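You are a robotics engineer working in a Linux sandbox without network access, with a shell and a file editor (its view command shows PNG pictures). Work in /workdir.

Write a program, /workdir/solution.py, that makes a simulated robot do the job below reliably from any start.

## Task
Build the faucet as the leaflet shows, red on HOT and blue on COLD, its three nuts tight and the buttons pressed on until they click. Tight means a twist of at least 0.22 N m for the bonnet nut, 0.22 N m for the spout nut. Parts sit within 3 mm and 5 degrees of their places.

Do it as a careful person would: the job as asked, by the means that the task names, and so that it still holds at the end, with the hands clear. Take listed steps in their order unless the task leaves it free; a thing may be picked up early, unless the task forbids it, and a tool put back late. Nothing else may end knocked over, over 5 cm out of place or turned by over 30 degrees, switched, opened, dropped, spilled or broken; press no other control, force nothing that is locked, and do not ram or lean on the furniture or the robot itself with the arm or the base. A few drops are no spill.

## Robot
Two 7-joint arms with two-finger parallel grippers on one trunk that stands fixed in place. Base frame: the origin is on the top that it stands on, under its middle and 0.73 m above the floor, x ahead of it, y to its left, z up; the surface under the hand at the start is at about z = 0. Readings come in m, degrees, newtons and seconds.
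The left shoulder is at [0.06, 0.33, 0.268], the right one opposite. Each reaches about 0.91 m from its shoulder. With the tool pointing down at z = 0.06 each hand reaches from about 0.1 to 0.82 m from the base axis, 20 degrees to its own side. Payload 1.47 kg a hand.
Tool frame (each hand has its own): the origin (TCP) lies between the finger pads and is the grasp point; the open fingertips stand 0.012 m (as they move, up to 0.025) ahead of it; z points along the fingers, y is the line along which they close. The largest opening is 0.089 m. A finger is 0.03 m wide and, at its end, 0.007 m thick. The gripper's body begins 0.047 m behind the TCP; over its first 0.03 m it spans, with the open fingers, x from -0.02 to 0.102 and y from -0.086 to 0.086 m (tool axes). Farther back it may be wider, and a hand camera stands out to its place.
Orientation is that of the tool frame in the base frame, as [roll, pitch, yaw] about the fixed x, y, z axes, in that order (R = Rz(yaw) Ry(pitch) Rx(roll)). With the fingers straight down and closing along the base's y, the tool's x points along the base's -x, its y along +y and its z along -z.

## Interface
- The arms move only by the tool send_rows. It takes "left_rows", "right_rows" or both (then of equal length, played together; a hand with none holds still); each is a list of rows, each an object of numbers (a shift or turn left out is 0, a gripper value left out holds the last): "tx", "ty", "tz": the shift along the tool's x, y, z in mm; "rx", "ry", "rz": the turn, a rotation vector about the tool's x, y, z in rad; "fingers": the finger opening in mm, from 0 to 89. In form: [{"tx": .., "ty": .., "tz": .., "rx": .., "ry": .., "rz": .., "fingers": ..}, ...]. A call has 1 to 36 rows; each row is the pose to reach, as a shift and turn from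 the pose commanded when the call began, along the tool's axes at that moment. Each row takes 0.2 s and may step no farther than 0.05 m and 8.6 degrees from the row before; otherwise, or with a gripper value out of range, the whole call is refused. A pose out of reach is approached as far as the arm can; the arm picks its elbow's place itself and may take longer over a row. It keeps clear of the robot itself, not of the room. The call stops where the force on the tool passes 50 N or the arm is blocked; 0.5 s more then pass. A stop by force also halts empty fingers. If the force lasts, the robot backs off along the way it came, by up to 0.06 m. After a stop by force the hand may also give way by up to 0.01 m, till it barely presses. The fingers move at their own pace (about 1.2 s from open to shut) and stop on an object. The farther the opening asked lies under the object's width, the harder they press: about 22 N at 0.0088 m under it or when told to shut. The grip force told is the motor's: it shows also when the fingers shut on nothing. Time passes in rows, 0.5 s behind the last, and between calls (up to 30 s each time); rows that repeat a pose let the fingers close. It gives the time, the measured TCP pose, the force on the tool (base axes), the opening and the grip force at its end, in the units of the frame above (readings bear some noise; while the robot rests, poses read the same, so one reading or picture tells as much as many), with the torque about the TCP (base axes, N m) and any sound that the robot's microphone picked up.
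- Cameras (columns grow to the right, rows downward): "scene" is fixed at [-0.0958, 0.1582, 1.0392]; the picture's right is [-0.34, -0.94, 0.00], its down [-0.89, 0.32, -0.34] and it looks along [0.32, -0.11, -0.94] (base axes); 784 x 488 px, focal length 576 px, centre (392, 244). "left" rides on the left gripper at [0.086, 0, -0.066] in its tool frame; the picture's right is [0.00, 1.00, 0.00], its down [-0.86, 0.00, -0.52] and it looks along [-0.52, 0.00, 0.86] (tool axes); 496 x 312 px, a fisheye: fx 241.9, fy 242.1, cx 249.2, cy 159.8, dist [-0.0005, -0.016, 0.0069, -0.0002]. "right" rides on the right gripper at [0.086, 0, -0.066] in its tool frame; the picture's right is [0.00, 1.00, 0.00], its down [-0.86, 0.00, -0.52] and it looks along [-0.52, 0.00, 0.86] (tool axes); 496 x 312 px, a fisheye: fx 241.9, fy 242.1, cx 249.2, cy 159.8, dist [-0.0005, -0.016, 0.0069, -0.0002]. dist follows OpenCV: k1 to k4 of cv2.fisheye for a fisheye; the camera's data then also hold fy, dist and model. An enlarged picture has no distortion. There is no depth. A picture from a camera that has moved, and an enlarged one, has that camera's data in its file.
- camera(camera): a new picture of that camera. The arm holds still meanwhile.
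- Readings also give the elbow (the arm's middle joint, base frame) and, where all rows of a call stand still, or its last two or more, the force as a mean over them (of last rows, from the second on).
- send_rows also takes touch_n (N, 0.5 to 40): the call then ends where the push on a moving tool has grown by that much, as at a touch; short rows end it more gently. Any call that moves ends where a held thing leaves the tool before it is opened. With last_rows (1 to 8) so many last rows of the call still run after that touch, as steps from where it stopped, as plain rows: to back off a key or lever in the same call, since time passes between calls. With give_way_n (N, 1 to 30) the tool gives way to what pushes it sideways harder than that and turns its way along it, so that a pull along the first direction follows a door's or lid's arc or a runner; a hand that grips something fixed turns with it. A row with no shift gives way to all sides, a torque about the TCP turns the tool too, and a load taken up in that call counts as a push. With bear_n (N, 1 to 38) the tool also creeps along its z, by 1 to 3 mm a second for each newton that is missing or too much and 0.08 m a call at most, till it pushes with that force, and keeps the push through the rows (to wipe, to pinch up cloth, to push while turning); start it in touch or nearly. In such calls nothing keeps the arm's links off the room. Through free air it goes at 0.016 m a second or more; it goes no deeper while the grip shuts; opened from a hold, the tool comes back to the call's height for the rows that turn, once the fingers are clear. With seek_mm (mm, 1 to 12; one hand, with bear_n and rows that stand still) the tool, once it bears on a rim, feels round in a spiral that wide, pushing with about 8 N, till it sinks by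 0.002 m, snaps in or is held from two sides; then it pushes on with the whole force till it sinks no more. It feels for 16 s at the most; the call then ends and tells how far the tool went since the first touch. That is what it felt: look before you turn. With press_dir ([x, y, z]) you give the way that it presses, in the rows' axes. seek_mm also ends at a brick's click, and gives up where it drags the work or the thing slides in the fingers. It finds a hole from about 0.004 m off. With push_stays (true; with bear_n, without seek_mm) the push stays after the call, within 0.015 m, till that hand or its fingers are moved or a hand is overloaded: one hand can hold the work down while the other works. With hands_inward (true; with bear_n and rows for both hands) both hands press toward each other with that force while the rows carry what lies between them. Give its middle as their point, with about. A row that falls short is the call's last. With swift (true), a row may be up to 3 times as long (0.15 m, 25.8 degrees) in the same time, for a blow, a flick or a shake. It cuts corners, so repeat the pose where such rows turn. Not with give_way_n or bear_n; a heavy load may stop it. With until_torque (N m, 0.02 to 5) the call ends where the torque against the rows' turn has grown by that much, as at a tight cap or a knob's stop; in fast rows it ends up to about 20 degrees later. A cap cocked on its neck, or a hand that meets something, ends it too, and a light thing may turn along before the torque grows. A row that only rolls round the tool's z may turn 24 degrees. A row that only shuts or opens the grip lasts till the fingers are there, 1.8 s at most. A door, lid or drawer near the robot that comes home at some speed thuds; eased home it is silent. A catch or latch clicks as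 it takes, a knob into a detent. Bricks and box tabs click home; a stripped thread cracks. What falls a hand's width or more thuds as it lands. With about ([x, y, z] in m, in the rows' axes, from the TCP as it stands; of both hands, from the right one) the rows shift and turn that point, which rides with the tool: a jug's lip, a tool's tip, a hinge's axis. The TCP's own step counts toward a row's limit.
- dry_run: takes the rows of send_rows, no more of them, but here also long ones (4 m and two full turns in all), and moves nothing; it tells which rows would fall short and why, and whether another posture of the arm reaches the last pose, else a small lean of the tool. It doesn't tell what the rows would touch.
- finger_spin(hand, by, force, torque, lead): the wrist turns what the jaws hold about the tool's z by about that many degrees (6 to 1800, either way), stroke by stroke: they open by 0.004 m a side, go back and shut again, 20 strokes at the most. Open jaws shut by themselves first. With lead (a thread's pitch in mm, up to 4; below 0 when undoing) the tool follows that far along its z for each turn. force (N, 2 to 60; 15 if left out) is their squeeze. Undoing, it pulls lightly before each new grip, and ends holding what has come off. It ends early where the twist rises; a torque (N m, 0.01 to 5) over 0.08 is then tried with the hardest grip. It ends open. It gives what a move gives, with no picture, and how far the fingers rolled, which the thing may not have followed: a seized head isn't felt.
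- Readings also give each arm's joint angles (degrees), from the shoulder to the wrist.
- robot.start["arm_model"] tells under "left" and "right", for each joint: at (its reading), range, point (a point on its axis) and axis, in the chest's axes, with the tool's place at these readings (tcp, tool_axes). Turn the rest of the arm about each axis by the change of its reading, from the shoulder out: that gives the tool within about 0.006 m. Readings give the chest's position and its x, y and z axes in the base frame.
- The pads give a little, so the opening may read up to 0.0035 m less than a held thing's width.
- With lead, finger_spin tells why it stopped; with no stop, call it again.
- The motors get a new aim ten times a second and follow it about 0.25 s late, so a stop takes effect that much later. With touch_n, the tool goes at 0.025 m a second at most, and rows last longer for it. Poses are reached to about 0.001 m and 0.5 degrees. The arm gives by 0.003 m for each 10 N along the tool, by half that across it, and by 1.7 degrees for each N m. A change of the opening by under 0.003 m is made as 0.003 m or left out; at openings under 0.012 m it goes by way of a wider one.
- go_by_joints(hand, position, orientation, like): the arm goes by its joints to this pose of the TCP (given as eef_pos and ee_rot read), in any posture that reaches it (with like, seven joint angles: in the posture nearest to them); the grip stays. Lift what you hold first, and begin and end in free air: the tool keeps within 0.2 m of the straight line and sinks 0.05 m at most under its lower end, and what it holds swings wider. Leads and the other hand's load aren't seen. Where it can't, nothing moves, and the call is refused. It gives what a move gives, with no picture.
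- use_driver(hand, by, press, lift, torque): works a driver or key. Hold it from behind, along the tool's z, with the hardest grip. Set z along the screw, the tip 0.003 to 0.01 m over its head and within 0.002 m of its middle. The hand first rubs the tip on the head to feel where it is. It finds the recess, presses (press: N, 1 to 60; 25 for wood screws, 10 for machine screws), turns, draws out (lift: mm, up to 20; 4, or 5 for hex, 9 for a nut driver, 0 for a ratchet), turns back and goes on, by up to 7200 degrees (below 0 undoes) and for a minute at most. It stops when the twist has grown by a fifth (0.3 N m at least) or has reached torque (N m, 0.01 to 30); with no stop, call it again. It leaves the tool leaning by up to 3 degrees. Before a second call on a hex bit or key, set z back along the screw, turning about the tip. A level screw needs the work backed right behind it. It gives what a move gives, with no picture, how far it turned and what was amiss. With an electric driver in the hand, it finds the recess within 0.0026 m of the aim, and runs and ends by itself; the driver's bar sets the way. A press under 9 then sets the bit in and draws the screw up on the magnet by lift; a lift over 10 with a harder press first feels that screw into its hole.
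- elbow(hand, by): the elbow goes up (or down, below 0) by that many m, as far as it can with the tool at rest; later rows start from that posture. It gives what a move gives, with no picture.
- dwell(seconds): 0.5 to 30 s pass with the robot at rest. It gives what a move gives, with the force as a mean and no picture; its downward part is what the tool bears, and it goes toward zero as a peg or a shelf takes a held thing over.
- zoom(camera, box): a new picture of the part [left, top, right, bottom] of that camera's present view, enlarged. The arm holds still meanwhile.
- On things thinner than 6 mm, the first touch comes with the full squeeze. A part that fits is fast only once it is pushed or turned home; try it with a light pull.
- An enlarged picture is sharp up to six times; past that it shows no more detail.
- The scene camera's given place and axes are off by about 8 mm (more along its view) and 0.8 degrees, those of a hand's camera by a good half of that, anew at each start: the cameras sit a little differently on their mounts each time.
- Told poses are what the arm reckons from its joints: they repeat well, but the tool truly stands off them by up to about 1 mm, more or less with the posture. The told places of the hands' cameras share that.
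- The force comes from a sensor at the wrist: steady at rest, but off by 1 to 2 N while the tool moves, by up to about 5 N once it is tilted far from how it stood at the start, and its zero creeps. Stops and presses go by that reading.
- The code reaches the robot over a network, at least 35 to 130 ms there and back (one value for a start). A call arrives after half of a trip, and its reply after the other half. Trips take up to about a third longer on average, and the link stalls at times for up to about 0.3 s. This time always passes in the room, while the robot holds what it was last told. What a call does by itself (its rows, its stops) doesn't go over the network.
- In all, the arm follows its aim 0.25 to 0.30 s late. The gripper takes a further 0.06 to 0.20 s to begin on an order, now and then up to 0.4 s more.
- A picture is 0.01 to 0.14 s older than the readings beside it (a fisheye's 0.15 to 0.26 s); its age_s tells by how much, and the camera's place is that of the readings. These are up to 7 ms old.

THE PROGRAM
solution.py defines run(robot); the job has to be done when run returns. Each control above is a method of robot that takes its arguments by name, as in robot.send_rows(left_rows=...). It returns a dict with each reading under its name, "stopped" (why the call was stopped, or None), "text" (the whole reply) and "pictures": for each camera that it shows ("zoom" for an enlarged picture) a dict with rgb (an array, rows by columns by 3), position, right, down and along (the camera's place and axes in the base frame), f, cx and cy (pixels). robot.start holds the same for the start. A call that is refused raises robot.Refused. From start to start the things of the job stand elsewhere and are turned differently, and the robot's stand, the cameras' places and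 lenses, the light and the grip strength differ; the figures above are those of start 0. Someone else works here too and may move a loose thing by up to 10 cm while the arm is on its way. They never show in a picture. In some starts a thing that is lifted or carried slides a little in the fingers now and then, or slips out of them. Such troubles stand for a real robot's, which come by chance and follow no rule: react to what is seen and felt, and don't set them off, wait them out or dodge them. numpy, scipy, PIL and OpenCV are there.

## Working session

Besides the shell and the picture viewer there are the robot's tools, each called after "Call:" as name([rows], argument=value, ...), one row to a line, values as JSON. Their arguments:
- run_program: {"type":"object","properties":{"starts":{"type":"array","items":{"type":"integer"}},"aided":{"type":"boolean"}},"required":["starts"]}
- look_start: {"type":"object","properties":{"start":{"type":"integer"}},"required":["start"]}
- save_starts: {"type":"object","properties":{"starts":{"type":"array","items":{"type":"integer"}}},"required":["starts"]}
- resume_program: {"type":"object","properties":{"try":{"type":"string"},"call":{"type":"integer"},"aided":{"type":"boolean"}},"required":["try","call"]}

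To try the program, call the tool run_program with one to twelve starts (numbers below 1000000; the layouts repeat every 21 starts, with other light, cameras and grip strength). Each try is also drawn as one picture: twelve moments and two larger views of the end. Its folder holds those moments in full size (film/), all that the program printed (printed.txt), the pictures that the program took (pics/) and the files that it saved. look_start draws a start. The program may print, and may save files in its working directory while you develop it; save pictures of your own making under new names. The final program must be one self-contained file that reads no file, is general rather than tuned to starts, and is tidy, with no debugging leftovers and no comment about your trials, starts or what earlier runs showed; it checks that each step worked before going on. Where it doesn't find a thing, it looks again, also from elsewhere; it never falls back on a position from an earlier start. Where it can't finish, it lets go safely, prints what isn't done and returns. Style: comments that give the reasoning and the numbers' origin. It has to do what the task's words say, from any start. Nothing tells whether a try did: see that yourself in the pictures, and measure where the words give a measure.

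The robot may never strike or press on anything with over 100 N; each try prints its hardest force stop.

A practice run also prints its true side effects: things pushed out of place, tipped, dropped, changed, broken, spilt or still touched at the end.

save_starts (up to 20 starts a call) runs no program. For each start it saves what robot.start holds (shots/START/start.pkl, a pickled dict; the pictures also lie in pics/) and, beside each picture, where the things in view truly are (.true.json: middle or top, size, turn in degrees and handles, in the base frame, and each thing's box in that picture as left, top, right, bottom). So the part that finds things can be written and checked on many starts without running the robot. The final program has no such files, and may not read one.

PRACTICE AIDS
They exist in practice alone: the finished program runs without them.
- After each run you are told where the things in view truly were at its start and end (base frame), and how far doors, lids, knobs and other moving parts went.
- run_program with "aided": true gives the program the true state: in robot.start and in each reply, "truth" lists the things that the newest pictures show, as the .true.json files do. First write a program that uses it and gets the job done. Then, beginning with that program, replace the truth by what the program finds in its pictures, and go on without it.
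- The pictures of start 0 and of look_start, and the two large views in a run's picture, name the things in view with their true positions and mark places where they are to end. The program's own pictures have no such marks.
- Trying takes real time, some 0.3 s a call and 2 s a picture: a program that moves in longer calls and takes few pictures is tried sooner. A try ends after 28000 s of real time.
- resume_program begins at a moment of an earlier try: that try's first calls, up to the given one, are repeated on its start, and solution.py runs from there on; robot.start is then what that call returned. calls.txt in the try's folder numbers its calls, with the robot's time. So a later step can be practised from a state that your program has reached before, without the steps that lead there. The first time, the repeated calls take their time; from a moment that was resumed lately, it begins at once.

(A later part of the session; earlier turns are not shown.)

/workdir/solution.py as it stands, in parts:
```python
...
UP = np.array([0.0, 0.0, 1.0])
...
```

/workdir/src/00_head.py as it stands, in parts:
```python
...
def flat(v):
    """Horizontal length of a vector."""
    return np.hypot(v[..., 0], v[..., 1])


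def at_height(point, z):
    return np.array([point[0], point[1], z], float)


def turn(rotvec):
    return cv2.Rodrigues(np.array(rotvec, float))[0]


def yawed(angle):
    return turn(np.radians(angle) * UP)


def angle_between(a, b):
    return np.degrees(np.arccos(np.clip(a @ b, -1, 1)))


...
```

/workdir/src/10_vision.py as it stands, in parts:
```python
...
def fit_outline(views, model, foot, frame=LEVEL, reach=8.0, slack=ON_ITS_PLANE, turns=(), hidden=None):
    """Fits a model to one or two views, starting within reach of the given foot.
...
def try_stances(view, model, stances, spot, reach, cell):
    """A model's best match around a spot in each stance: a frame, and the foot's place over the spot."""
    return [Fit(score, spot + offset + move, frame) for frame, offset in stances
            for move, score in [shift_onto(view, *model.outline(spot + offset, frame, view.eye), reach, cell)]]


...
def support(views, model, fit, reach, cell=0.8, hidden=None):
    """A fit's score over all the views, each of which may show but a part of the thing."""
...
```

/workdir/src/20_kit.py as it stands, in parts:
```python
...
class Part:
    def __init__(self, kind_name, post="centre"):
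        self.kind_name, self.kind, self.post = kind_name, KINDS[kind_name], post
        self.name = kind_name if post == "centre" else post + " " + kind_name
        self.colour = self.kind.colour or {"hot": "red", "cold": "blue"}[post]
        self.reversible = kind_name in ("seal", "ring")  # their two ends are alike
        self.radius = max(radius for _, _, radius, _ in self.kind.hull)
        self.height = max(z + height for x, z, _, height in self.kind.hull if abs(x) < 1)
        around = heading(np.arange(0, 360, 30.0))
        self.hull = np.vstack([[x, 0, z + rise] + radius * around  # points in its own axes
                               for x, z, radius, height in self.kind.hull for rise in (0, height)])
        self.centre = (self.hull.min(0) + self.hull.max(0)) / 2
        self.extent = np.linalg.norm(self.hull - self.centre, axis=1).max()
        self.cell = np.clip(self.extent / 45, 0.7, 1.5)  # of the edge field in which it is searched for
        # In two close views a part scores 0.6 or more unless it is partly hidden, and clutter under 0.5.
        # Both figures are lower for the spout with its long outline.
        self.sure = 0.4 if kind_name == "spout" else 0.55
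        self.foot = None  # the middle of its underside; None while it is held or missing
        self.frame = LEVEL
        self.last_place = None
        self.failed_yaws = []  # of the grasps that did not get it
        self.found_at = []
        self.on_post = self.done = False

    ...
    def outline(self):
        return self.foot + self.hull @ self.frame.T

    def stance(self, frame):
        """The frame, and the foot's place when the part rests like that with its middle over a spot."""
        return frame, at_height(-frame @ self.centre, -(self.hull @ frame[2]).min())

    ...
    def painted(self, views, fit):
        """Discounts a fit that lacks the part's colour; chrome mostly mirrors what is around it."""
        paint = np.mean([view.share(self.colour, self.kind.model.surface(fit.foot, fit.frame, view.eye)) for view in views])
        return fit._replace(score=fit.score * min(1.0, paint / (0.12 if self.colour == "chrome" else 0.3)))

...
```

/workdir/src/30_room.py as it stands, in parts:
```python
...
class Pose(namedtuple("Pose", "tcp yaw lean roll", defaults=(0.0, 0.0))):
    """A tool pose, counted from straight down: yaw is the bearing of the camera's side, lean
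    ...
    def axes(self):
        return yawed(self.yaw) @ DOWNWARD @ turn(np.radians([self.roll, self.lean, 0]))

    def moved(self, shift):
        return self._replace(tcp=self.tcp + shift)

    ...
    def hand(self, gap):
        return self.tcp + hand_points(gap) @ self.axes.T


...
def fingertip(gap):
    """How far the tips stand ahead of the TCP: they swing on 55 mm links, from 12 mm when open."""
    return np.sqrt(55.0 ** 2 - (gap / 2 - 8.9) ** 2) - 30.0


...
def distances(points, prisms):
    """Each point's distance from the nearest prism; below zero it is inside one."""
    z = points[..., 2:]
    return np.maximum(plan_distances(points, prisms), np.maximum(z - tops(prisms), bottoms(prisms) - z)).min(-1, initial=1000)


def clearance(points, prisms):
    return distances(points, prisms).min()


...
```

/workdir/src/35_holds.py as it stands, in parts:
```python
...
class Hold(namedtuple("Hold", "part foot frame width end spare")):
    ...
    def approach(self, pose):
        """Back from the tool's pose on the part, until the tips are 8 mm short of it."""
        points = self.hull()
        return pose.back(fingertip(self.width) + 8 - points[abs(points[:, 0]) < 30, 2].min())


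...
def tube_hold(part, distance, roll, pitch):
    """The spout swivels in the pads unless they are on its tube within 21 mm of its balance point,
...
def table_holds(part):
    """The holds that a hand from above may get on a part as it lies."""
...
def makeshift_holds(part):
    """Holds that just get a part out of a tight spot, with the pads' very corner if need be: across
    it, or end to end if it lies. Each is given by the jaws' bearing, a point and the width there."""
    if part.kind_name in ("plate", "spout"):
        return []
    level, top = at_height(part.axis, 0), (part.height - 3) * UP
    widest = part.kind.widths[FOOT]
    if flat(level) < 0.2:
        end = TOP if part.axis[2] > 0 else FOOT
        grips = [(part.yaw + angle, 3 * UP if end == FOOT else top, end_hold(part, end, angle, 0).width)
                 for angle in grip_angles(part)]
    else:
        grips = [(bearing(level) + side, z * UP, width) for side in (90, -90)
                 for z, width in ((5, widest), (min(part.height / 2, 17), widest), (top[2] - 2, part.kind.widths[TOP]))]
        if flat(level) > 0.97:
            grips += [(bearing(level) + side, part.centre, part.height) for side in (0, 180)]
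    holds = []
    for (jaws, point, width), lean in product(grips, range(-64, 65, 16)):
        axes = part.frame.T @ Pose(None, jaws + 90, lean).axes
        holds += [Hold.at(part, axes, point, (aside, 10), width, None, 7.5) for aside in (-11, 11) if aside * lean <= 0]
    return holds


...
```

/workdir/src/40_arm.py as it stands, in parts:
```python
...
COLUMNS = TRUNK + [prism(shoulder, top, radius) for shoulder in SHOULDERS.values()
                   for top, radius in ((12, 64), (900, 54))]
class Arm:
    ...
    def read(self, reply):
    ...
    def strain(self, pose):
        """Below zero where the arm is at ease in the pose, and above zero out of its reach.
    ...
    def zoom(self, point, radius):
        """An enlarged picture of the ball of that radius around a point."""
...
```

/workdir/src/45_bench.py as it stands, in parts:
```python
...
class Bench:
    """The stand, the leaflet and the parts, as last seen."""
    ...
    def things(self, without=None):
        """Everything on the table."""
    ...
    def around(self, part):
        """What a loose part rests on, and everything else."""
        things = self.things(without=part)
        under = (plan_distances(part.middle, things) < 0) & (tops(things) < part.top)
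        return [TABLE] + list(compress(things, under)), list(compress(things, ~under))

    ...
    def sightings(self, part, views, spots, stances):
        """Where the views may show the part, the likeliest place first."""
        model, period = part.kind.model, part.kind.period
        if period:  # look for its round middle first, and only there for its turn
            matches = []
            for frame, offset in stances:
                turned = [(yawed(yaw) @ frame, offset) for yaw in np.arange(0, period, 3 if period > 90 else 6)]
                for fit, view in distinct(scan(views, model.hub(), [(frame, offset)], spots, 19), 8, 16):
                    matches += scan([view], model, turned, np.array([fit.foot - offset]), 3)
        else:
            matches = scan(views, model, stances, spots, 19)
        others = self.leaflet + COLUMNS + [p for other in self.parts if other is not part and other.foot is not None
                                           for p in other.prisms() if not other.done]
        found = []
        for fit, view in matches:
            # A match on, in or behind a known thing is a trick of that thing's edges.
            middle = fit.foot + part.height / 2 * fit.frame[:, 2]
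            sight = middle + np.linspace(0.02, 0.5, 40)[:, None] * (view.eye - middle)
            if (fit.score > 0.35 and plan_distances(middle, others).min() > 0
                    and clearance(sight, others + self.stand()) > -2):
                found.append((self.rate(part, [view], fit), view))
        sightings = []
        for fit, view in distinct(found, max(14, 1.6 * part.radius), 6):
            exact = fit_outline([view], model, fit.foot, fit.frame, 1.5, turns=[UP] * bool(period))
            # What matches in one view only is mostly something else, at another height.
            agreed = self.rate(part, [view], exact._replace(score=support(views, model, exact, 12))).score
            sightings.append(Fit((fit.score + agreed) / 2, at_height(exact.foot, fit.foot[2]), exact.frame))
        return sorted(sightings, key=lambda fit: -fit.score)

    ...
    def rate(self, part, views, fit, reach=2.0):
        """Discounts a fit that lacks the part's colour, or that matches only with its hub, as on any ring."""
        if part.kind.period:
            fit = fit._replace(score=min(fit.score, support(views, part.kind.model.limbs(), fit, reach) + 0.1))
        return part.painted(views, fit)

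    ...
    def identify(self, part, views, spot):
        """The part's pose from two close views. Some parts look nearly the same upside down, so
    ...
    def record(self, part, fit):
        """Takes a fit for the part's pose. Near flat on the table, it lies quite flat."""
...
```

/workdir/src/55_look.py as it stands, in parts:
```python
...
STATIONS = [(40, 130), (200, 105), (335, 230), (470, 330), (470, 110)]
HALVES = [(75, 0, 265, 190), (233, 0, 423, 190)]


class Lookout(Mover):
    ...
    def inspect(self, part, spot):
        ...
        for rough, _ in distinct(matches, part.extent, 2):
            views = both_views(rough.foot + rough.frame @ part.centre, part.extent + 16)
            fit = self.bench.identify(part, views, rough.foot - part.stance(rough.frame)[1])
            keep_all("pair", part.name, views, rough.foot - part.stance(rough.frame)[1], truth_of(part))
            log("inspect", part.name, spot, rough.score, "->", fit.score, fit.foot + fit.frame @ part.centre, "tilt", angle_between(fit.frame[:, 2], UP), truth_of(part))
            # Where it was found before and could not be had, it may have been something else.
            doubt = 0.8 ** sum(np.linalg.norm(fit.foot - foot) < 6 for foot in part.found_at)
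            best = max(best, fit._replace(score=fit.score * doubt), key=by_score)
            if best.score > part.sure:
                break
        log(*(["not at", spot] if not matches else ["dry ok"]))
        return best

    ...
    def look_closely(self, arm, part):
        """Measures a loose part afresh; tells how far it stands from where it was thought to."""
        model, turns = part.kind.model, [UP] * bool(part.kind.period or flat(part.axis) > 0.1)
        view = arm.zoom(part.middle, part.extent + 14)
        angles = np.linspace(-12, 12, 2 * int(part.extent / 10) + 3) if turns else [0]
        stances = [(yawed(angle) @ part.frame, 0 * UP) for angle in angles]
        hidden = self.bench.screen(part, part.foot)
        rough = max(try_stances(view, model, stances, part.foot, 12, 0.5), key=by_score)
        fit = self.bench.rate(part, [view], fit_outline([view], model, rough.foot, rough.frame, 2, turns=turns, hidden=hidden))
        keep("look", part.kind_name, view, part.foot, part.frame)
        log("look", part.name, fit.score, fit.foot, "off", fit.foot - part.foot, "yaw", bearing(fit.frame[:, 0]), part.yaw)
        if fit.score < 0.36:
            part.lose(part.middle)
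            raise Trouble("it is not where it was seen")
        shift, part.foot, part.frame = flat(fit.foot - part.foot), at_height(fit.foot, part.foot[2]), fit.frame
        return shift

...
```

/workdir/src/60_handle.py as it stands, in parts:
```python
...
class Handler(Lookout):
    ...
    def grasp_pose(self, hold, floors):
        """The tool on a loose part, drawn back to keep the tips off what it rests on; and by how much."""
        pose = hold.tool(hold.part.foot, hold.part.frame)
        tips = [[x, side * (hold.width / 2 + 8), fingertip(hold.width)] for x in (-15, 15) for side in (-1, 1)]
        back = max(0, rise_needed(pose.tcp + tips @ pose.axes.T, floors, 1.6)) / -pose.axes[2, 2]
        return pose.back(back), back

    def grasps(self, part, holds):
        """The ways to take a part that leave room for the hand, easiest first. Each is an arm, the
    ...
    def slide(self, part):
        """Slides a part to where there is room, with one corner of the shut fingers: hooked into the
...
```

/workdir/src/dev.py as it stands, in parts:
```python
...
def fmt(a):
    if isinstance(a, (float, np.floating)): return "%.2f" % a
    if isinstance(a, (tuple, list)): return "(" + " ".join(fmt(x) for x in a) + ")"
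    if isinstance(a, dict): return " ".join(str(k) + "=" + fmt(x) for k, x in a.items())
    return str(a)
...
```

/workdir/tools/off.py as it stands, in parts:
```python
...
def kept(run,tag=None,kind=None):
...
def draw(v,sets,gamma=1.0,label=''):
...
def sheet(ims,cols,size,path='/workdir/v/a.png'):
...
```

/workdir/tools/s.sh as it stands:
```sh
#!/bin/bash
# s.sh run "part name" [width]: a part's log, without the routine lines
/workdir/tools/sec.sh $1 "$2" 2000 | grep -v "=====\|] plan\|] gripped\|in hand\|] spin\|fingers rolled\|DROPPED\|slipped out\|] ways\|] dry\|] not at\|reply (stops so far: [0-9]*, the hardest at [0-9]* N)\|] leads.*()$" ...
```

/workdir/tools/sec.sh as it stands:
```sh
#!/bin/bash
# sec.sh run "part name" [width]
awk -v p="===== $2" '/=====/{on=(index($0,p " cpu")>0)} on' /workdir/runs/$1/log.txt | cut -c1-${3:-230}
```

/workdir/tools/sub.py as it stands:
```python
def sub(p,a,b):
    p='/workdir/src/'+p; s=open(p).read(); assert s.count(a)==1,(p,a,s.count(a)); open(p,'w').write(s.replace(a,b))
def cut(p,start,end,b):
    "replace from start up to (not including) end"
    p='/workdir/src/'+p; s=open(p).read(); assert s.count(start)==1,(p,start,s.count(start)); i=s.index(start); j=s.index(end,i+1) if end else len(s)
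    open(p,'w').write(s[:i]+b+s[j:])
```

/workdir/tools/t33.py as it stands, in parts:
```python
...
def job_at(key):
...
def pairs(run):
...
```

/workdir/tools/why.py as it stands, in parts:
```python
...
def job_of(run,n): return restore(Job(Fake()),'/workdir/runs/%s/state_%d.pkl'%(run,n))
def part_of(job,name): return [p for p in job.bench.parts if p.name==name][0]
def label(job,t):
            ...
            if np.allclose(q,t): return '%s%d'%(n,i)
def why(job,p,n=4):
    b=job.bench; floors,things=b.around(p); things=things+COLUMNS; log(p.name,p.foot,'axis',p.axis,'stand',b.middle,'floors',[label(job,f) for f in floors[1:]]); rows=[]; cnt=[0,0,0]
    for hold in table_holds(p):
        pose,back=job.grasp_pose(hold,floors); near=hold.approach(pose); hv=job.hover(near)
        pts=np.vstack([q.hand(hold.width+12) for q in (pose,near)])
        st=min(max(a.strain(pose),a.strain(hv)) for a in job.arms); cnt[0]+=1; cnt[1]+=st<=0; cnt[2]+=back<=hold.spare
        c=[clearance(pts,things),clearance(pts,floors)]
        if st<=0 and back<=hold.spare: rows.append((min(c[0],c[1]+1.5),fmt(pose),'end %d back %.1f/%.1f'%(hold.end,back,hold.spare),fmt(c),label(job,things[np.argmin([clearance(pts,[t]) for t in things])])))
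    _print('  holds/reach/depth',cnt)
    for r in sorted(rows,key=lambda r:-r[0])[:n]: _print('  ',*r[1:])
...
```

```bash
cd /workdir && python3 - <<'E'
exec(open('tools/sub.py').read())
sub('45_bench.py','found.append((self.rate(part, [view], fit), view))','found.append((part.painted([view], fit), view))')
sub('45_bench.py','agreed = self.rate(part, [view], exact._replace(score=support(views, model, exact, 12))).score','agreed = part.painted([view], exact._replace(score=support(views, model, exact, 12))).score')
E
cat > tools/t52.py <<'E'
"""look_closely on all kept 'look' views of period parts: old (painted) vs limbs score"""
exec(open('/workdir/tools/why.py').read().split("if __name__")[0])
def log(*a): pass
rows={}
for run in sys.argv[1].split(','):
    for key,kind,v,(foot,frame) in kept(run,'look'):
        if kind not in ('handle','spout','plate'): continue
        part=Part(kind); part.foot,part.frame=foot,frame
        model,turns=part.kind.model,[UP]
        angles = np.linspace(-12, 12, 2 * int(part.extent / 10) + 3)
        stances = [(yawed(angle) @ part.frame, 0 * UP) for angle in angles]
        rough = max(try_stances(v, model, stances, part.foot, 12, 0.5), key=by_score)
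        f=fit_outline([v], model, rough.foot, rough.frame, 2, turns=turns)
        rows.setdefault(kind,[]).append('%s %.2f/%.2f'%(key[3:],part.painted([v],f).score,Bench().rate(part,[v],f).score))
for k,v in rows.items(): _print(k,' | '.join(v))
E
python3 tools/t52.py 039,040
```

```text
plate s49:110 0.70/0.30 | s52:108 0.72/0.29 | s47:107 0.55/0.21 | s47:118 0.65/0.30 | s47:171 0.63/0.22 | s47:181 0.70/0.30 | s50:107 0.70/0.30 | s50:132 0.78/0.38 | s50:142 0.80/0.37 | s50:152 0.74/0.34 | s50:162 0.71/0.30 | s50:175 0.71/0.30 | s54:119 0.71/0.30 | s54:130 0.68/0.30 | s54:168 0.69/0.30 | s57:110 0.64/0.30 | s57:155 0.71/0.28
spout s49:293 0.84/0.35 | s52:290 0.84/0.37 | s47:659 0.82/0.34 | s50:556 0.82/0.39 | s50:581 0.54/0.32 | s54:620 0.80/0.38 | s54:642 0.73/0.42 | s54:667 0.60/0.15 | s54:683 0.46/0.15 | s54:695 0.00/0.00 | s57:1014 0.72/0.35 | s57:1040 0.77/0.24 | s57:1050 0.21/0.21 | s57:1063 0.73/0.32 | s57:1073 0.20/0.20 | s57:1084 0.24/0.24 | s57:1100 0.82/0.24
handle s49:378 0.72/0.63 | s49:397 0.69/0.62 | s49:431 0.63/0.63 | s52:378 0.74/0.57 | s52:398 0.71/0.66 | s47:799 0.70/0.65 | s47:837 0.75/0.64 | s47:857 0.65/0.55 | s47:861 0.67/0.61 | s47:897 0.61/0.58 | s50:756 0.68/0.56 | s50:799 0.76/0.74 | s50:809 0.67/0.62 | s50:826 0.70/0.61 | s50:856 0.54/0.49 | s54:839 0.73/0.58 | s54:859 0.73/0.67 | s57:1171 0.74/0.74 | s57:1187 0.62/0.62 | s57:1207 0.73/0.73 | s57:1227 0.67/0.59 | s57:1254 0.63/0.62
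```

```bash
cd /workdir && time python3 tools/t33.py 040 2>&1 | cut -c1-1500
```

```text
plate s47:167 0.99 e2 t1/0 | s50:128 0.80 e3 t0/0 | s50:171 0.98 e2 t1/0 | s54:160 0.97 e2 t1/0 | s57:150 0.96 e3 t1/0
diverter x0.34 | x0.28 | s47:234 0.71 e1 t92/90 | x0.28 | s57:196 0.25 e12 t0/90 | s57:212 0.72 e2 t91/90
cartridge s47:383 0.66 e1 t81/81 | s47:477 0.91 e1 t0/0 | s50:322 0.67 e0 t81/81 | s54:386 0.70 e1 t81/81 | s57:608 0.65 e2 t81/81 | s57:734 0.43 e2 t81/81 | s57:749 0.68 e1 t80/81
bonnet nut x0.26 | x0.24 | s47:611 0.85 e2 t2/0 | s50:480 0.84 e1 t2/0 | s50:501 0.85 e1 t1/0 | s54:476 0.88 e2 t179/180 | s57:872 0.81 e3 t2/0 | x0.73s57:922 | x0.32 | x0.24 | s57:967 0.86 e2 t180/180
shroud s47:703 0.79 e1 t90/90 | s50:648 0.91 e1 t0/0 | x0.34 | x0.10 | s54:747 0.79 e2 t180/180 | s54:815 0.85 e1 t0/0 | s57:1149 0.88 e1 t0/0
handle s47:832 0.64 e1 t2/0 | s47:892 0.66 e2 t0/0 | x0.22 | s50:791 0.71 e1 t2/0 | s50:851 0.66 e0 t180/180 | s57:1183 0.67 e1 t1/0 | s57:1203 0.72 e1 t1/0 | s57:1250 0.62 e1 t0/0
button s47:974 0.94 e1 t179/180 | s50:898 0.74 e2 t90/90 | s50:901 0.73 e2 t90/90 | x0.34 | s50:1040 0.69 e2 t90/90 | s50:1043 0.72 e2 t90/90 | x0.23 | s50:1181 0.72 e2 t90/90 | s50:1184 0.73 e2 t90/90 | x0.34 | x0.32 | s50:1350 0.98 e2 t0/0 | s54:905 0.48 e1 t1/90 | s54:908 0.70 e1 t90/90 | x0.22 | x0.22 | x0.41s54:1019 | x0.21 | x0.17 | s54:1292 0.66 e2 t90/90 | s54:1335 0.68 e1 t91/90 | s54:1338 0.67 e1 t91/90 | x0.30 | s54:1470 0.47 e1 t96/90 | s57:1296 0.98 e2 t0/0 | s57:1309 0.97 e2 t0/0
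seal s50:243 0.93 e1 t0/0 | s54:219 0.74 e2 t0/0 | s54:244 0.63 e1 t90/90 | s57:245 0.85 e1 t1/0 | s57:257 0.73 e1 t0/0 | s57:286 0.51 e1 t88/90 | s57:305 0.49 e1 t86/90 | s57:308 0.51 e1 t90/90 | x0.16 | x0.05
spout s50:573 0.48 e1 t95/96 | s54:636 0.56 e16 t14/0 | x0.33 | x0.38 | s57:1035 0.56 e3 t14/14 | s57:1059 0.61 e1 t15/14 | s57:1095 0.52 e1 t14/14
spout nut ?0.56/0 | ?0.22/105 | ?0.59/1
real	5m22.709s
user	5m20.619s
sys	0m1.391s
```

```bash
cd /workdir && grep -n "def look_closely" -A 18 old/src6/55_look.py; tools/s.sh 040_start57 "spout" 200 | head -70
```

```text
168:    def look_closely(self, arm, part):
169-        """Measures a loose part afresh; tells how far it stands from where it was thought to."""
170-        model, period = part.kind.model, part.kind.period
171-        turns = [UP] * bool(period or flat(part.axis) > 0.1)
172-        view = arm.zoom(part.foot + part.height / 2 * part.axis, min(part.extent, 30) + 12 + period / 12)
173-        stances = [(yawed(angle) @ part.frame, 0 * UP) for angle in (np.arange(-12, 13, 3) if turns else [0])]
174-        hidden = self.bench.screen(part, part.foot)
175-        rough = max(try_stances(view, model, stances, part.foot, 12, 0.5), key=by_score)
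176-        fit = self.bench.rate(part, [view], fit_outline([view], model, rough.foot, rough.frame, 2, turns=turns, hidden=hidden))
177-        keep("look", part.kind_name, view, part.foot, part.frame)
178-        log("look", part.name, fit.score, fit.foot, "off", fit.foot - part.foot, "yaw", bearing(fit.frame[:, 0]), part.yaw)
179-        if fit.score < 0.36:
180-            part.lose(part.middle)
181-            raise Trouble("it is not where it was seen")
182-        shift, part.foot, part.frame = flat(fit.foot - part.foot), at_height(fit.foot, part.foot[2]), fit.frame
183-        return shift
184-
185-    def look_in_hand(self, arm):
186-        """Measures whether the held part has slid down in the fingers. The camera looks straight
1014 look 0.72 [404 413 14] off [0.7 0.1 -0] yaw -154 -153
1020 FORCED 14 22 [455 137 125]
1026 leads left (470 110) ((0.60 [375 119 0]) (0.60 [377 119 0]) (0.60 [374 113 0]) (0.61 [376 121 0]))
1035 inspect [376 121 0] 0.67 -> 0.72 [373 121 25] tilt 12 (([375 122 25] -39 -94 14))
1036 elbow left -46 [38 -41 11 162 1.9 39 17]
1037 slide left ([378 119 80] 340 22 0) [-25 0 0]
1040 look 0.77 [463 114 2.8] off [-0.1 0.3 0.1] yaw 169 175
1044 slid 10 [-34 -0.6 -4.5] [0 0.8 1.2]
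1047 slide left ([355 130 80] 0 22 0) [-25 0 0]
1050 look 0.20 [431 106 2.7] off [-7.7 -7.2 -0.1] yaw 178 169
1050 PRINT Trouble with the: it is not where it was seen
1059 inspect [350 130 0] 0.73 -> 0.69 [373 121 25] tilt 13 (([375 122 25] -39 -94 14))
1060 slide left ([377 118 80] 320 22 0) [-25 0 0]
1063 look 0.73 [463 113 3.9] off [-0.4 0.7 -0] yaw 175 175
1067 slid 10 [-34 0.4 -5.1] [0.1 0.8 1.4]
1070 slide left ([347 121 80] 0 34 0) [-24 -6.5 0]
1073 look 0.39 [455 114 3.8] off [16 0.5 -0.1] yaw 175 175
1077 slid 10 [-33 -9.8 -5.2] [0.1 0.6 1.3]
1080 elbow left -65 [29 -31 16 167 -40 23 81]
1081 slide left ([342 115 80] 200 34 0) [25 0 0]
1084 look 0.25 [422 94 4] off [-9 -12 0.1] yaw 166 175
1084 PRINT Trouble with the: it is not where it was seen
1085 elbow left 251 [131 -8.7 -107 128 16 74 -141]
1095 inspect [341 114 0] 0.67 -> 0.71 [374 122 24] tilt 13 (([375 122 25] -39 -94 14))
1096 elbow left -179 [170 35 -160 150 30 74 -125]
1097 slide left ([379 121 79] 340 22 0) [-24 -6.5 0]
1100 look 0.82 [464 116 3] off [-1 0 0.3] yaw 177 174
1104 slid 10 [-33 -8.9 -5.2] [0 0.5 1]
1106 PRINT Trouble with the: no hand can get there
1107 FAILED (([375 122 25] -39 -94 14))
```

```bash
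cd /workdir && python3 - <<'E'
exec(open('tools/sub.py').read())
sub('55_look.py','''        view = arm.zoom(part.middle, part.extent + 14)
''','''        # The plate's middle tells enough, as the jaws square it.
        view = arm.zoom(part.middle, 56 if part.kind_name == "plate" else part.extent + 14)
''')
sub('55_look.py','''        fit = self.bench.rate(part, [view], fit_outline([view], model, rough.foot, rough.frame, 2, turns=turns, hidden=hidden))
''','''        fit = part.painted([view], fit_outline([view], model, rough.foot, rough.frame, 2, turns=turns, hidden=hidden))
''')
s=open('tools/why.py').read()
i=s.index('def why(');j=s.index("if __name__")
s=s[:i]+'''def why(job,p,n=5,holds=None):
    b=job.bench; floors,things=b.around(p); things=things+COLUMNS
    log(p.name,p.foot,'axis',p.axis,'yaw',p.yaw,'stand',b.middle,'floors',[label(job,f) for f in floors[1:]]); rows=[]; cnt=[0,0,0]
    for hold in holds or table_holds(p):
        pose,back=job.grasp_pose(hold,floors); near=hold.approach(pose); hv=near.back(56)
        pts=np.vstack([q.hand(hold.width+12) for q in (pose,near,near.back(28),hv)])
        st=min(max(a.strain(pose),a.strain(hv)) for a in job.arms); cnt[0]+=1; cnt[1]+=st<=0; cnt[2]+=back<=hold.spare
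        c=[clearance(pts,things),clearance(pts,floors)]
        t=things[np.argmin([clearance(pts,[t]) for t in things])]; k=distances(pts,[t]).argmin()
        if back<=hold.spare: rows.append((min(c[0],c[1]+1.5,-st),fmt(pose),'end %s back %.1f/%.1f strain %.0f'%(hold.end,back,hold.spare,st),fmt(c),label(job,t),(pts[k]-pose.tcp)@pose.axes))
    _print('  holds/reach/depth',cnt)
    for r in sorted(rows,key=lambda r:-r[0])[:n]: _print('  ',*r[1:])
def last_state(run,c): return max(k for k in (int(f.split('_')[-1][:-4]) for f in glob.glob('/workdir/runs/%s/state_*.pkl'%run)) if k<=c)
'''+s[j:]
open('tools/why.py','w').write(s)
E
cat > tools/t53.py <<'E'
exec(open('/workdir/tools/why.py').read().split("if __name__")[0])
job=job_of('040_start57',last_state('040_start57',1036)); p=part_of(job,'spout')
p.frame,off=p.stance(yawed(175)@turn([0,np.radians(14),0])); p.foot=np.array([463,114,off[2]])
why(job,p,8)
_print([(q.name,q.foot) for q in job.bench.parts if q.foot is not None and not q.done])
E
python3 tools/t53.py; ls runs/040_start57/film | head -20; ls runs/040_start57/pics | grep scene
```

```text
spout [463.  114.    4.7] axis [-0.2  0.   1. ] yaw 175.00 stand [359.8 -50.6   0. ] floors ()
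  holds/reach/depth [9, np.int64(7), np.int64(9)]
   ([364.4 122.6  38.5] -5.00 22.00 0.00) end 0 back 0.0/8.0 strain -32 (-6.62 10.06) plate8 [  0.   67.  -34.3]
   ([373.3 121.8  38.9] -5.00 -18.00 0.00) end 0 back 0.0/8.0 strain -138 (-7.98 10.77) stand7 [ 14.   35.  -17.3]
   ([375.  121.7  38.2] -5.00 -26.00 0.00) end 0 back 0.0/8.0 strain -140 (-8.43 9.43) stand7 [ 14.   35.  -22.3]
   ([362.8 122.8  37.7] -5.00 30.00 -0.00) end 0 back 0.0/8.0 strain 5 (-8.57 8.89) stand0 [-14.   43.  -27.3]
   ([371.5 122.   39.3] -5.00 -10.00 0.00) end 0 back 0.0/8.0 strain -136 (-9.61 12.40) stand2 [ -8.   67.  -34.3]
   ([369.7 122.2  39.5] -5.00 -2.00 0.00) end 0 back 0.0/8.0 strain -133 (-9.87 14.31) stand2 [ -8.   67.  -51.7]
   ([367.9 122.3  39.4] -5.00 6.00 0.00) end 0 back 0.0/8.0 strain -102 (-10.26 13.33) stand2 [  0.   67.  -34.3]
   ([366.2 122.5  39.1] -5.00 14.00 0.00) end 0 back 0.0/8.0 strain -72 (-10.64 11.55) stand2 [  8.   67.  -34.3]
[('hot seal', array([ 206.5, -223.8,    9.5])), ('spout', array([463. , 114. ,   4.7])), ('hot shroud', array([ 313.5, -271.2,    0. ])), ('cold shroud', array([ 302.5, -374.8,   -0. ])), ('spout nut', array([ 443.4, -253.7,   -0. ])), ('hot handle', array([391.7, 151.2,   0. ])), ('cold handle', array([401. , 241.4,  -0. ])), ('hot button', array([ 371.3, -374.3,    0. ])), ('cold button', array([ 396.7, -245.4,    0. ]))]
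00_0s.png
01_51s.png
02_146s.png
03_220s.png
04_338s.png
05_526s.png
06_802s.png
07_1103s.png
08_1413s.png
09_1703s.png
10_2032s.png
11_2404s.png
000_scene.json
000_scene.png
1166_scene.json
1166_scene.png
255_scene.json
255_scene.png
589_scene.json
589_scene.png
```

```bash
cd /workdir && grep -h "Trouble\|FAILED" runs/040_start*/log.txt | sed -E 's/^\[([0-9]*) [0-9]*s\] (PRINT )?(Trouble with the )?/\1 /' | grep -v "slipped out" | cut -c1-150; for s in 47 50 54 57; do tail -1 runs/040_start$s/log.txt | cut -c1-100; done
```

```text
403 hot cartridge: the hands cannot meet
162 plate: the hand does not get lined up with it
340 hot cartridge: the hands cannot meet
364 hot cartridge: the hands cannot meet
737 spout nut: it is not where it was seen
742 spout nut: stopped in row 5 (right hand): the force on the tool passed its limit at 64 N (the readings are from after the stop); the commanded pos
747 spout nut: stopped in row 5 (right hand): the force on the tool passed its limit at 54 N (the readings are from after the stop); the commanded pos
748 FAILED spout nut ()
1026 hot button: stopped in row 3 (right hand): the force on the tool passed its limit at 54 N (the readings are from after the stop); the commanded p
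1167 hot button: stopped in row 3 (right hand): the force on the tool passed its limit at 55 N (the readings are from after the stop); the commanded p
1323 hot button: stopped in row 3 (right hand): the force on the tool passed its limit at 53 N (the readings are from after the stop); the commanded p
1324 FAILED hot button (([ 294. -197.    9.] -3.00 -70.00 90))
261 hot seal: the hands cannot meet
517 hot bonnet nut: the other hand does not see it between the fingers
564 hot bonnet nut: it found no way there; nothing moved
623 spout: the fingers met something on their way to it
670 spout: the fingers met something on their way to it
695 spout: it is not where it was seen
696 FAILED spout (([ 298. -103.   72.] -31.00 -83.00 45))
1121 hot button: it is not on its post
1325 hot button: it is not where it was seen
1530 hot button: it is not where it was seen
1531 FAILED hot button (([211.  25.   8.] -1.00 17.00 90))
212 diverter: no hand can get there
220 diverter: stopped in row 4 (left hand): the force on the tool passed its limit at 58 N (the readings are from after the stop); the commanded pose 
225 diverter: stopped in row 3 (left hand): the force on the tool passed its limit at 53 N (the readings are from after the stop); the commanded pose 
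226 FAILED diverter (([309. -14.   6.] -2.00 -18.00 90))
233 hot seal: it is not where it was seen
248 hot seal: the arm cannot rise
545 hot seal: it lies so that no hand gets a good hold of it
546 FAILED hot seal (([ 150. -175.   40.] 28.00 157.00 90) ([ 245. -300.    7.] 0.00 -123.00 0))
627 hot cartridge: the hands cannot meet
662 hot cartridge: the other hand does not see it between the fingers
769 cold cartridge: the hands cannot meet
842 hot bonnet nut: it is not where it was seen
942 cold bonnet nut: the fingers did not close on it
1050 spout: it is not where it was seen
1084 spout: it is not where it was seen
1106 spout: no hand can get there
1107 FAILED spout (([375. 122.  25.] -39.00 -94.00 14))
1174 hot handle: the fingers met something on their way to it
1300 hot button: it is not where it was seen
[1026 2082s] PRINT The faucet is built.
[1372 2498s] PRINT Not done: spout nut, hot button
[1555 2745s] PRINT Not done: spout, spout nut, hot button
[1348 2404s] PRINT Not done: diverter, hot seal, spout, spout nut
```

```bash
cd /workdir && tools/s.sh 040_start57 "diverter" 220 | head -30; echo; tools/s.sh 040_start57 "hot seal" 200 | head -50
```

```text
172 elbow right -66 [-23 -14 -30 104 -7.5 88 -83]
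176 look 0.87 [163 157 5] off [0.7 1.7 0] yaw 0 0.00
182 FORCED 10 15 [325 9.9 121]
193 inspect [332 -1.4 77] 0.32 -> 0.28 [344 36 95] tilt 14 (([309 -14 6] -2 -18 90))
196 inspect [332 -1.4 77] 0.28 -> 0.25 [307 -17 17] tilt 0 (([309 -14 6] -2 -18 90))
202 leads right (200 105) ((0.55 [302 -26 0]) (0.50 [310 -9.7 0]) )
203 elbow right 290 [87 -52 0.6 147 -16 84 89]
212 inspect [302 -26 0] 0.56 -> 0.72 [310 -14 6.3] tilt 91 (([309 -14 6] -2 -18 90))
212 PRINT Trouble with the: no hand can get there
215 elbow right -222 [-3.8 -19 -45 105 -14 89 -77]
220 reply (stopped in row 4 (left hand): the force on the tool passed its limit at 58 N (the readings are from after the stop))
220 short [26 -45 -1.7] [39 0.6 13 138 -7.9 40 -90]
220 PRINT Trouble with the: stopped in row 4 (left hand): the force on the tool passed its limit at 58 N (the readings are from after the stop); the commanded pose is now the measured one
225 reply (stopped in row 3 (left hand): the force on the tool passed its limit at 53 N (the readings are from after the stop))
225 short [27 -47 1.2] [38 0.8 14 138 -7.7 40 -90]
225 PRINT Trouble with the: stopped in row 3 (left hand): the force on the tool passed its limit at 53 N (the readings are from after the stop); the commanded pose is now the measured one
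226 FAILED (([309 -14 6] -2 -18 90))

228 short [-4.4 3.7 -7.4] [-13 -16 -37 103 -10 89 -79]
233 look 0 [153 -194 -0.1] off [-13 -3.8 -0.1] yaw 0 0.00
233 PRINT Trouble with the: it is not where it was seen
236 elbow right -101 [-19 -15 -33 104 -8.8 88 -82]
245 inspect [166 -190 0] 0.45 -> 0.85 [123 -218 6.6] tilt 0.77 (([124 -218 7] 0 61 0) ([245 -300 7] 0 -123 0))
247 unwind left [56 6.6 24 146 3.5 7.6 -13]
248 PRINT Trouble with the: the arm cannot rise
257 inspect [123 -218 0] 0.87 -> 0.76 [123 -218 6.9] tilt 3.14 (([124 -218 7] 0 61 0) ([245 -300 7] 0 -123 0))
259 unwind left [55 10 25 138 26 18 -63]
261 unwound [-56 -12 -2.7 105 -0.4 87 -89]
267 look 0.76 [125 -216 0.4] off [2.2 1.8 0.4] yaw 134 134
273 FORCED 1 17 [148 -197 29]
286 inspect [172 -178 0] 0.59 -> 0.51 [129 -179 8.1] tilt 88 (([131 -179 9] -2 -20 90) ([245 -300 7] 0 -123 0))
292 leads right (200 105) ((0.16 [308 -12 0]) (0.27 [26 30 0]) (0.75 [131 -179 0]) )
293 elbow right 280 [70 -53 11 147 -7.4 82 78]
296 elbow right -222 [-10 -17 -40 104 -11 88 -79]
305 inspect [131 -179 0] 0.64 -> 0.49 [130 -179 9.7] tilt 85 (([131 -179 9] -2 -20 90) ([245 -300 7] 0 -123 0))
308 inspect [131 -179 0] 0.56 -> 0.52 [130 -179 9.2] tilt 88 (([131 -179 9] -2 -20 90) ([245 -300 7] 0 -123 0))
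314 leads right (40 130) ((0.39 [-120 225 -0]) (0.40 [-104 201 -0]) (0.30 [-87 178 -0]) (0.30 [-87 178 -0]) (0.61 [130 -179 0]) )
315 elbow right 281 [122 -45 4.5 141 -10 93 125]
327 elbow right -61 [92 64 46 52 -49 94 159]
336 elbow right -148 [78 59 65 86 -73 82 125]
338 unwind right [78 59 65 86 -73 82 125]
340 unwound [4.1 -38 13 124 8.3 93 15]
345 elbow right 127 [31 -65 2.1 154 -7.3 76 32]
348 elbow right -189 [-27 -14 -27 105 -6.6 87 -84]
352 leads left (200 105) ((0.21 [142 524 0]) (0.13 [311 -1.7 0]) (0.78 [127 -182 0]) (0.14 [310 2.7 0]) )
353 elbow left -292 [79 -52 5.1 147 -12 83 84]
356 elbow left 215 [-6.4 -18 -43 104 -12 89 -78]
361 elbow right 103 [23 -25 12 133 -5.4 57 37]
366 elbow right -51 [15 -41 -11 144 -10 59 9.1]
369 elbow right -133 [-9.8 -17 -41 104 -12 89 -79]
373 leads left (40 130) ((0.73 [126 -180 0]) )
374 elbow left -285 [111 -46 11 141 -6.8 92 119]
379 elbow left 169 [55 -24 -15 132 -20 60 49]
384 elbow left 71 [34 -65 -0.1 154 -9.7 76 34]
389 elbow left 97 [22 -42 -17 144 -16 60 13]
393 elbow left 155 [-38 -12 -18 104 -4.3 87 -86]
402 unwind left [-38 -12 -18 104 -4.3 87 -86]
404 unwound [135 -37 5.5 124 3.3 92 110]
411 elbow left -73 [151 -29 17 169 -6.2 53 140]
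414 unwind left [151 -29 17 169 -6.2 53 140]
416 unwound [-57 -12 -2.3 105 -0.3 87 -89]
433 inspect [26 30 0] 0.26 -> 0.16 [43 -21 6.8] tilt 36 (([131 -179 9] -2 -20 90) ([245 -300 7] 0 -123 0))
452 elbow right 60 [42 -15 17 151 -11 26 38]
455 elbow right -130 [-10 -17 -41 104 -11 88 -79]
469 elbow left -133 [5.7 -28 29 153 49 48 90]
473 elbow left 46 [-18 -15 -34 104 -8.8 88 -82]
480 elbow right 83 [60 -31 16 166 -33 58 -55]
507 inspect [310 2.7 0] 0.26 -> 0.19 [304 -12 11] tilt 45 (([131 -179 9] -2 -20 90) ([245 -300 7] 0 -123 0))
```

```bash
cd /workdir && tools/s.sh 040_start50 "plate" 200 | head -40; echo; tools/s.sh 040_start54 "spout" 200 | head -40
```

```text
107 look 0.70 [165 -16 -0.3] off [1.4 -1.6 -0.3] yaw 69 69
113 FORCED 8 11 [289 -6.2 145]
119 on post 0 [-0.2 -0.1 -1.9] best yaw 70 (([139 10 7] 0 -93 0))
128 inspect [310 -0 77] 0.35 -> 0.80 [141 10 7.1] tilt 0 (([139 10 7] 0 -93 0))
129 slide left ([139 15 42] 300 -22 0) [12 -21 0]
132 look 0.78 [140 9.2 0.3] off [-1.3 -1.6 0.3] yaw 86 86
136 slid 10 [17 -30 -5] [-0.3 1.3 0.3]
139 slide left ([150 -8 42] 300 -22 0) [-0 -25 0]
142 look 0.80 [149 -9.7 0] off [-3.6 2.5 0] yaw 86 86
146 slid 10 [0 -35 -5] [-0.3 1.6 0.4]
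149 slide left ([146 -38 42] 60 -22 0) [12 21 0]
152 look 0.74 [149 -32 -0.3] off [0 1.8 -0.3] yaw 86 86
156 slid 10 [17 30 -5.2] [-0.5 -0.2 0.4]
162 look 0.71 [157 -13 -0.7] off [-4.4 -2.8 -0.7] yaw 86 86
162 PRINT Trouble with the: the hand does not get lined up with it
171 inspect [157 -13 0] 0.86 -> 0.98 [157 -11 5.7] tilt 0.64 (([157 -12 7] 0 -93 0))
175 look 0.71 [157 -13 -0.5] off [-0.3 -1.4 -0.5] yaw 86 86
185 lowered [-0.2 -0.4 63] force [0.1 0.1 -0.4] (-89 0 -0.20) TRUE shift [-0.4 0.4 0.1] tilt 0
189 on post 0.45 [0.1 0.1 -1.4] best (0.45 [310 0.1 61]) yaw 90 (([310 0 70] 63 -90 0))

616 elbow left -47 [-105 -41 161 67 12 73 -16]
620 look 0.72 [307 260 14] off [0.7 1.1 -0.2] yaw -161 -170
622 met [5.2 1.8 19] [0.2 1 1]
623 PRINT Trouble with the: the fingers met something on their way to it
624 elbow left 151 [-154 38 169 159 1.4 72 27]
627 elbow left 214 [-170 25 126 104 -19 91 -71]
636 inspect [228 233 0] 0.64 -> 0.65 [226 247 50] tilt 6.39 (([227 246 56] 14 -80 0))
642 look 0.73 [310 262 16] off [-1.3 2.5 -0] yaw -170 -173
648 FORCED 17 21 [377 -88 170]
659 inspect [369 -118 77] 0.35 -> 0.54 [406 -217 113] tilt 0.93 (([298 -103 72] -31 -83 45))
660 elbow left 43 [-80 15 146 127 -14 45 13]
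663 elbow left 201 [-175 21 128 103 -16 90 -74]
667 look 0.56 [360 -152 71] off [2.5 -2.6 0.1] yaw -64 -54
669 met [0.6 0.1 5] [0.8 -0.4 -0.1]
670 PRINT Trouble with the: the fingers met something on their way to it
679 inspect [397 -227 77] 0.39 -> 0.42 [414 -176 97] tilt 135 (([298 -103 72] -31 -83 45))
680 slide right ([409 -178 165] 20 -22 0) [43 11 0]
683 look 0.44 [365 -102 123] off [0.7 -0.3 0] yaw -73 -75
687 slid 10 [52 13 -5.6] [0.5 -0.6 -0.9]
692 slide left ([460 -168 165] 80 -22 0) [6.5 24 0]
695 look 0 [416 -82 123] off [7.3 8.6 -0] yaw -85 -73
695 PRINT Trouble with the: it is not where it was seen
696 FAILED (([298 -103 72] -31 -83 45))
```

```bash
cd /workdir && cat > tools/t53.py <<'E'
exec(open('/workdir/tools/t33.py').read().split("if sys.argv[0]")[0])
def log(*a): _print(*[fmt(x) for x in a])
for key,b,part,views,spot,T in pairs('040_start57'):
    if key.endswith(':212'):
        f=b.identify(part,views,spot); b.record(part,f); job=job_at(key); job.bench=b
        why(job,part,5); why(job,part,5,makeshift_holds(part))
        _print([(q.name,q.foot) for q in job.bench.parts if q.foot is not None and not q.done and flat(q.foot-part.foot)<150])
        sheet([draw(v,[ol(v,part.kind.model,f)]) for v in views],2,400)
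E
python3 tools/t53.py
```

```text
diverter [315.7   1.8   6.7] axis [-0.3 -1.  -0. ] yaw -18.04 stand [359.8 -50.6   0. ] floors ()
  holds/reach/depth [38, np.int64(34), np.int64(4)]
   ([316.2   3.1  26.5] 71.96 0.00 0.06) end 1 back 5.2/7.5 strain -142 (-8.63 1.63) stand0 [ -7.   12.2 -27.1]
   ([304.8 -31.9  26.5] -108.04 0.00 -0.06) end 0 back 5.4/7.5 strain -110 (-8.80 1.63) stand3 [ -0.  -64.2 -34.1]
   ([315.7   1.5  28.4] 71.95 8.00 0.06) end 1 back 5.2/7.5 strain -131 (-8.89 1.63) stand0 [ 15.   12.2 -23.7]
   ([305.1 -31.   28.4] -108.04 8.00 -0.06) end 0 back 5.4/7.5 strain -90 (-13.45 1.63) stand3 [  8.  -57.9 -34.1]
diverter [315.7   1.8   6.7] axis [-0.3 -1.  -0. ] yaw -18.04 stand [359.8 -50.6   0. ] floors ()
  holds/reach/depth [80, np.int64(58), np.int64(64)]
   ([302.  -11.6  29.1] -18.04 48.00 -0.00) end None back 7.4/7.5 strain -24 (0.11 2.43) stand0 [ 15.  -36.   -9.6]
   ([308.6 -13.8  30.2] -18.04 32.00 -0.00) end None back 7.0/7.5 strain -34 (-7.60 2.65) stand0 [ 14.  -43.  -18.8]
   ([308.6 -13.8  30.2] 161.96 -32.00 0.00) end None back 7.0/7.5 strain -57 (-7.60 2.65) stand0 [-14.   43.  -18.8]
   ([300. -11.  26.] 161.96 0.00 -0.00) end None back 5.3/7.5 strain -53 (-8.27 2.84) stand0 [-15.   36.  -27.3]
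   ([320.9 -17.8  26. ] -18.04 -0.00 0.00) end None back 5.3/7.5 strain -127 (-8.27 2.84) stand0 [ 15.   23.  -27.3]
[('diverter', array([315.7,   1.8,   6.7]))]
```

View /workdir/v/a.png

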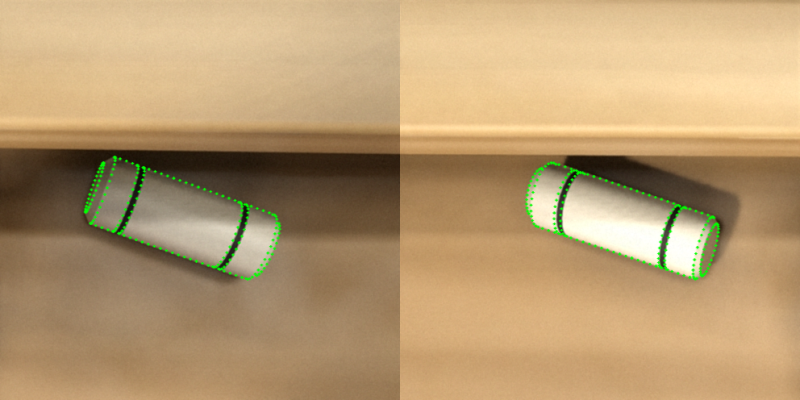

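```bash
cd /workdir && cat >> tools/t53.py <<'E'
def reach(ways):
    _print(len(ways)); [_print(w[0].name,fmt(w[1][1]),w[2]) for w in ways[:5]]; raise SystemExit
job.reachable=reach
part=part_of(job,'diverter') if False else [p for p in job.bench.parts if p.name=='diverter'][0]
others = job.bench.around(part)[1] + COLUMNS
top=at_height(part.middle,part.top)
for yaw,lean in ((0,34),(180,-34),(0,22),(0,46)):
    pose = Pose(top, yaw, lean); pose = pose.moved(-pose.axes @ [-15 * np.sign(lean), 0, fingertip(0)])
    pts=pose.hand(0)-5*UP; t=others[np.argmin([clearance(pts,[t]) for t in others])]; k=distances(pts,[t]).argmin()
    _print(fmt(pose),clearance(pts,others),label(job,t),(pts[k]-pose.tcp)@pose.axes,[a.strain(pose) for a in job.arms],pose.axes[:,2])
job.slide(part)
E
python3 tools/t53.py | tail -12
```

```text
  holds/reach/depth [80, np.int64(58), np.int64(64)]
   ([302.  -11.6  29.1] -18.04 48.00 -0.00) end None back 7.4/7.5 strain -24 (0.11 2.43) stand0 [ 15.  -36.   -9.6]
   ([308.6 -13.8  30.2] -18.04 32.00 -0.00) end None back 7.0/7.5 strain -34 (-7.60 2.65) stand0 [ 14.  -43.  -18.8]
   ([308.6 -13.8  30.2] 161.96 -32.00 0.00) end None back 7.0/7.5 strain -57 (-7.60 2.65) stand0 [-14.   43.  -18.8]
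   ([300. -11.  26.] 161.96 0.00 -0.00) end None back 5.3/7.5 strain -53 (-8.27 2.84) stand0 [-15.   36.  -27.3]
   ([320.9 -17.8  26. ] -18.04 -0.00 0.00) end None back 5.3/7.5 strain -127 (-8.27 2.84) stand0 [ 15.   23.  -27.3]
[('diverter', array([315.7,   1.8,   6.7]))]
([309.3 -14.4  41.7] 0 34 0.00) -1.1427330592784628 stand0 [12.2 13.  -4.3] [np.float64(-12.179080232081077), np.float64(-7.906973453422751)] [ 0.6  0.  -0.8]
([309.3 -14.4  41.7] 180 -34 0.00) -1.1427330592784628 stand0 [-12.2 -13.   -4.3] [np.float64(-54.104406115792585), np.float64(-52.590096361748635)] [ 0.6 -0.  -0.8]
([315.3 -14.4  41.3] 0 22 0.00) -6.461337105398307 stand0 [ 13.1   0.  -11.1] [np.float64(-42.1953688875455), np.float64(-38.79295442653098)] [ 0.4  0.  -0.9]
([303.4 -14.4  40.9] 0 46 0.00) 2.5291798195109365 stand0 [11.4  0.   9.5] [np.float64(4.430393108304315), np.float64(-83.32775197485799)] [ 0.7  0.  -0.7]
0
```

```bash
cd /workdir && python3 - <<'E'
exec(open('tools/sub.py').read())
sub('20_kit.py','''        # In two close views a part scores 0.6 or more unless it is partly hidden, and clutter under 0.5.
        # Both figures are lower for the spout with its long outline.
        self.sure = 0.4 if kind_name == "spout" else 0.55
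''','')
sub('55_look.py','''HALVES = [(75, 0, 265, 190), (233, 0, 423, 190)]
''','''HALVES = [(75, 0, 265, 190), (233, 0, 423, 190)]
SURE = 0.45  # in two close views a part scores 0.5 or more unless it is partly hidden, and clutter 0.4 at most
''')
s=open('src/55_look.py').read().replace('part.sure','SURE'); open('src/55_look.py','w').write(s)
sub('35_holds.py','''    if part.kind_name in ("plate", "spout"):
        return []
''','''    if part.kind_name == "plate":
        return []
    if part.kind_name == "spout":
        holds = [tube_hold(part, distance, roll, lean)._replace(end=None) for distance in (72, 91, 110)
                 for roll in range(-170, 180, 20) for lean in (-24, 0, 24)]
        return [hold for hold in holds if angle_between(hold.frame[2], -UP @ part.frame) < 55]
''')
sub('35_holds.py','range(-64, 65, 16)','range(-64, 65, 8)')
E
cat > tools/t53.py <<'E'
exec(open('/workdir/tools/why.py').read().split("if __name__")[0])
job=job_of('040_start57',last_state('040_start57',1036)); p=part_of(job,'spout')
p.frame,off=p.stance(yawed(175)@turn([0,np.radians(14),0])); p.foot=np.array([463,114,off[2]])
why(job,p,8,makeshift_holds(p))
t=time.time(); W=job.grasps(p,makeshift_holds(p)); _print(time.time()-t,[(a.name,fmt(q[1])) for a,q,h in W])
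E
python3 tools/t53.py
```

```text
spout [463.  114.    4.7] axis [-0.2  0.   1. ] yaw 175.00 stand [359.8 -50.6   0. ] floors ()
  holds/reach/depth [48, np.int64(31), np.int64(48)]
   ([340.6 126.8  43.3] 177.89 -13.72 9.95) end None back 0.0/8.0 strain -13 (2.03 12.40) stand7 [  7.  -35.  -17.3]
   ([346.  126.5  43.5] 175.81 10.04 9.91) end None back 0.0/8.0 strain -40 (-2.37 13.18) hot bonnet nut0 [ -8.  -67.  -51.7]
   ([361.  125.   39.8] 177.89 -13.72 9.95) end None back 0.0/8.0 strain -18 (-2.53 8.94) hot handle0 [ 0.  22.  24.7]
   ([351.  125.9  41.5] 173.65 33.79 10.46) end None back 0.0/8.0 strain 1 (-2.66 9.29) plate8 [ -8.  -54.3 -34.3]
   ([366.3 124.7  40. ] 175.81 10.04 9.91) end None back 0.0/8.0 strain -39 (-6.28 9.72) hot handle0 [-15.   22.   24.7]
   ([381.3 123.2  36.4] 177.89 -13.72 9.95) end None back 0.0/8.0 strain -36 (-7.25 5.48) hot handle0 [ 7.5 22.  24.7]
   ([340.2 122.7  43.3] 172.11 -13.72 -9.95) end None back 0.0/8.0 strain -53 (-7.50 12.40) stand0 [ -0.  -35.  -17.3]
   ([386.7 122.9  36.5] 175.81 10.04 9.91) end None back 0.0/8.0 strain -37 (-7.56 6.26) hot handle0 [-7.5 22.  24.7]
0.069732666015625 [('left', '([340.6 126.8  43.3] 177.89 -13.72 9.95)')]
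```

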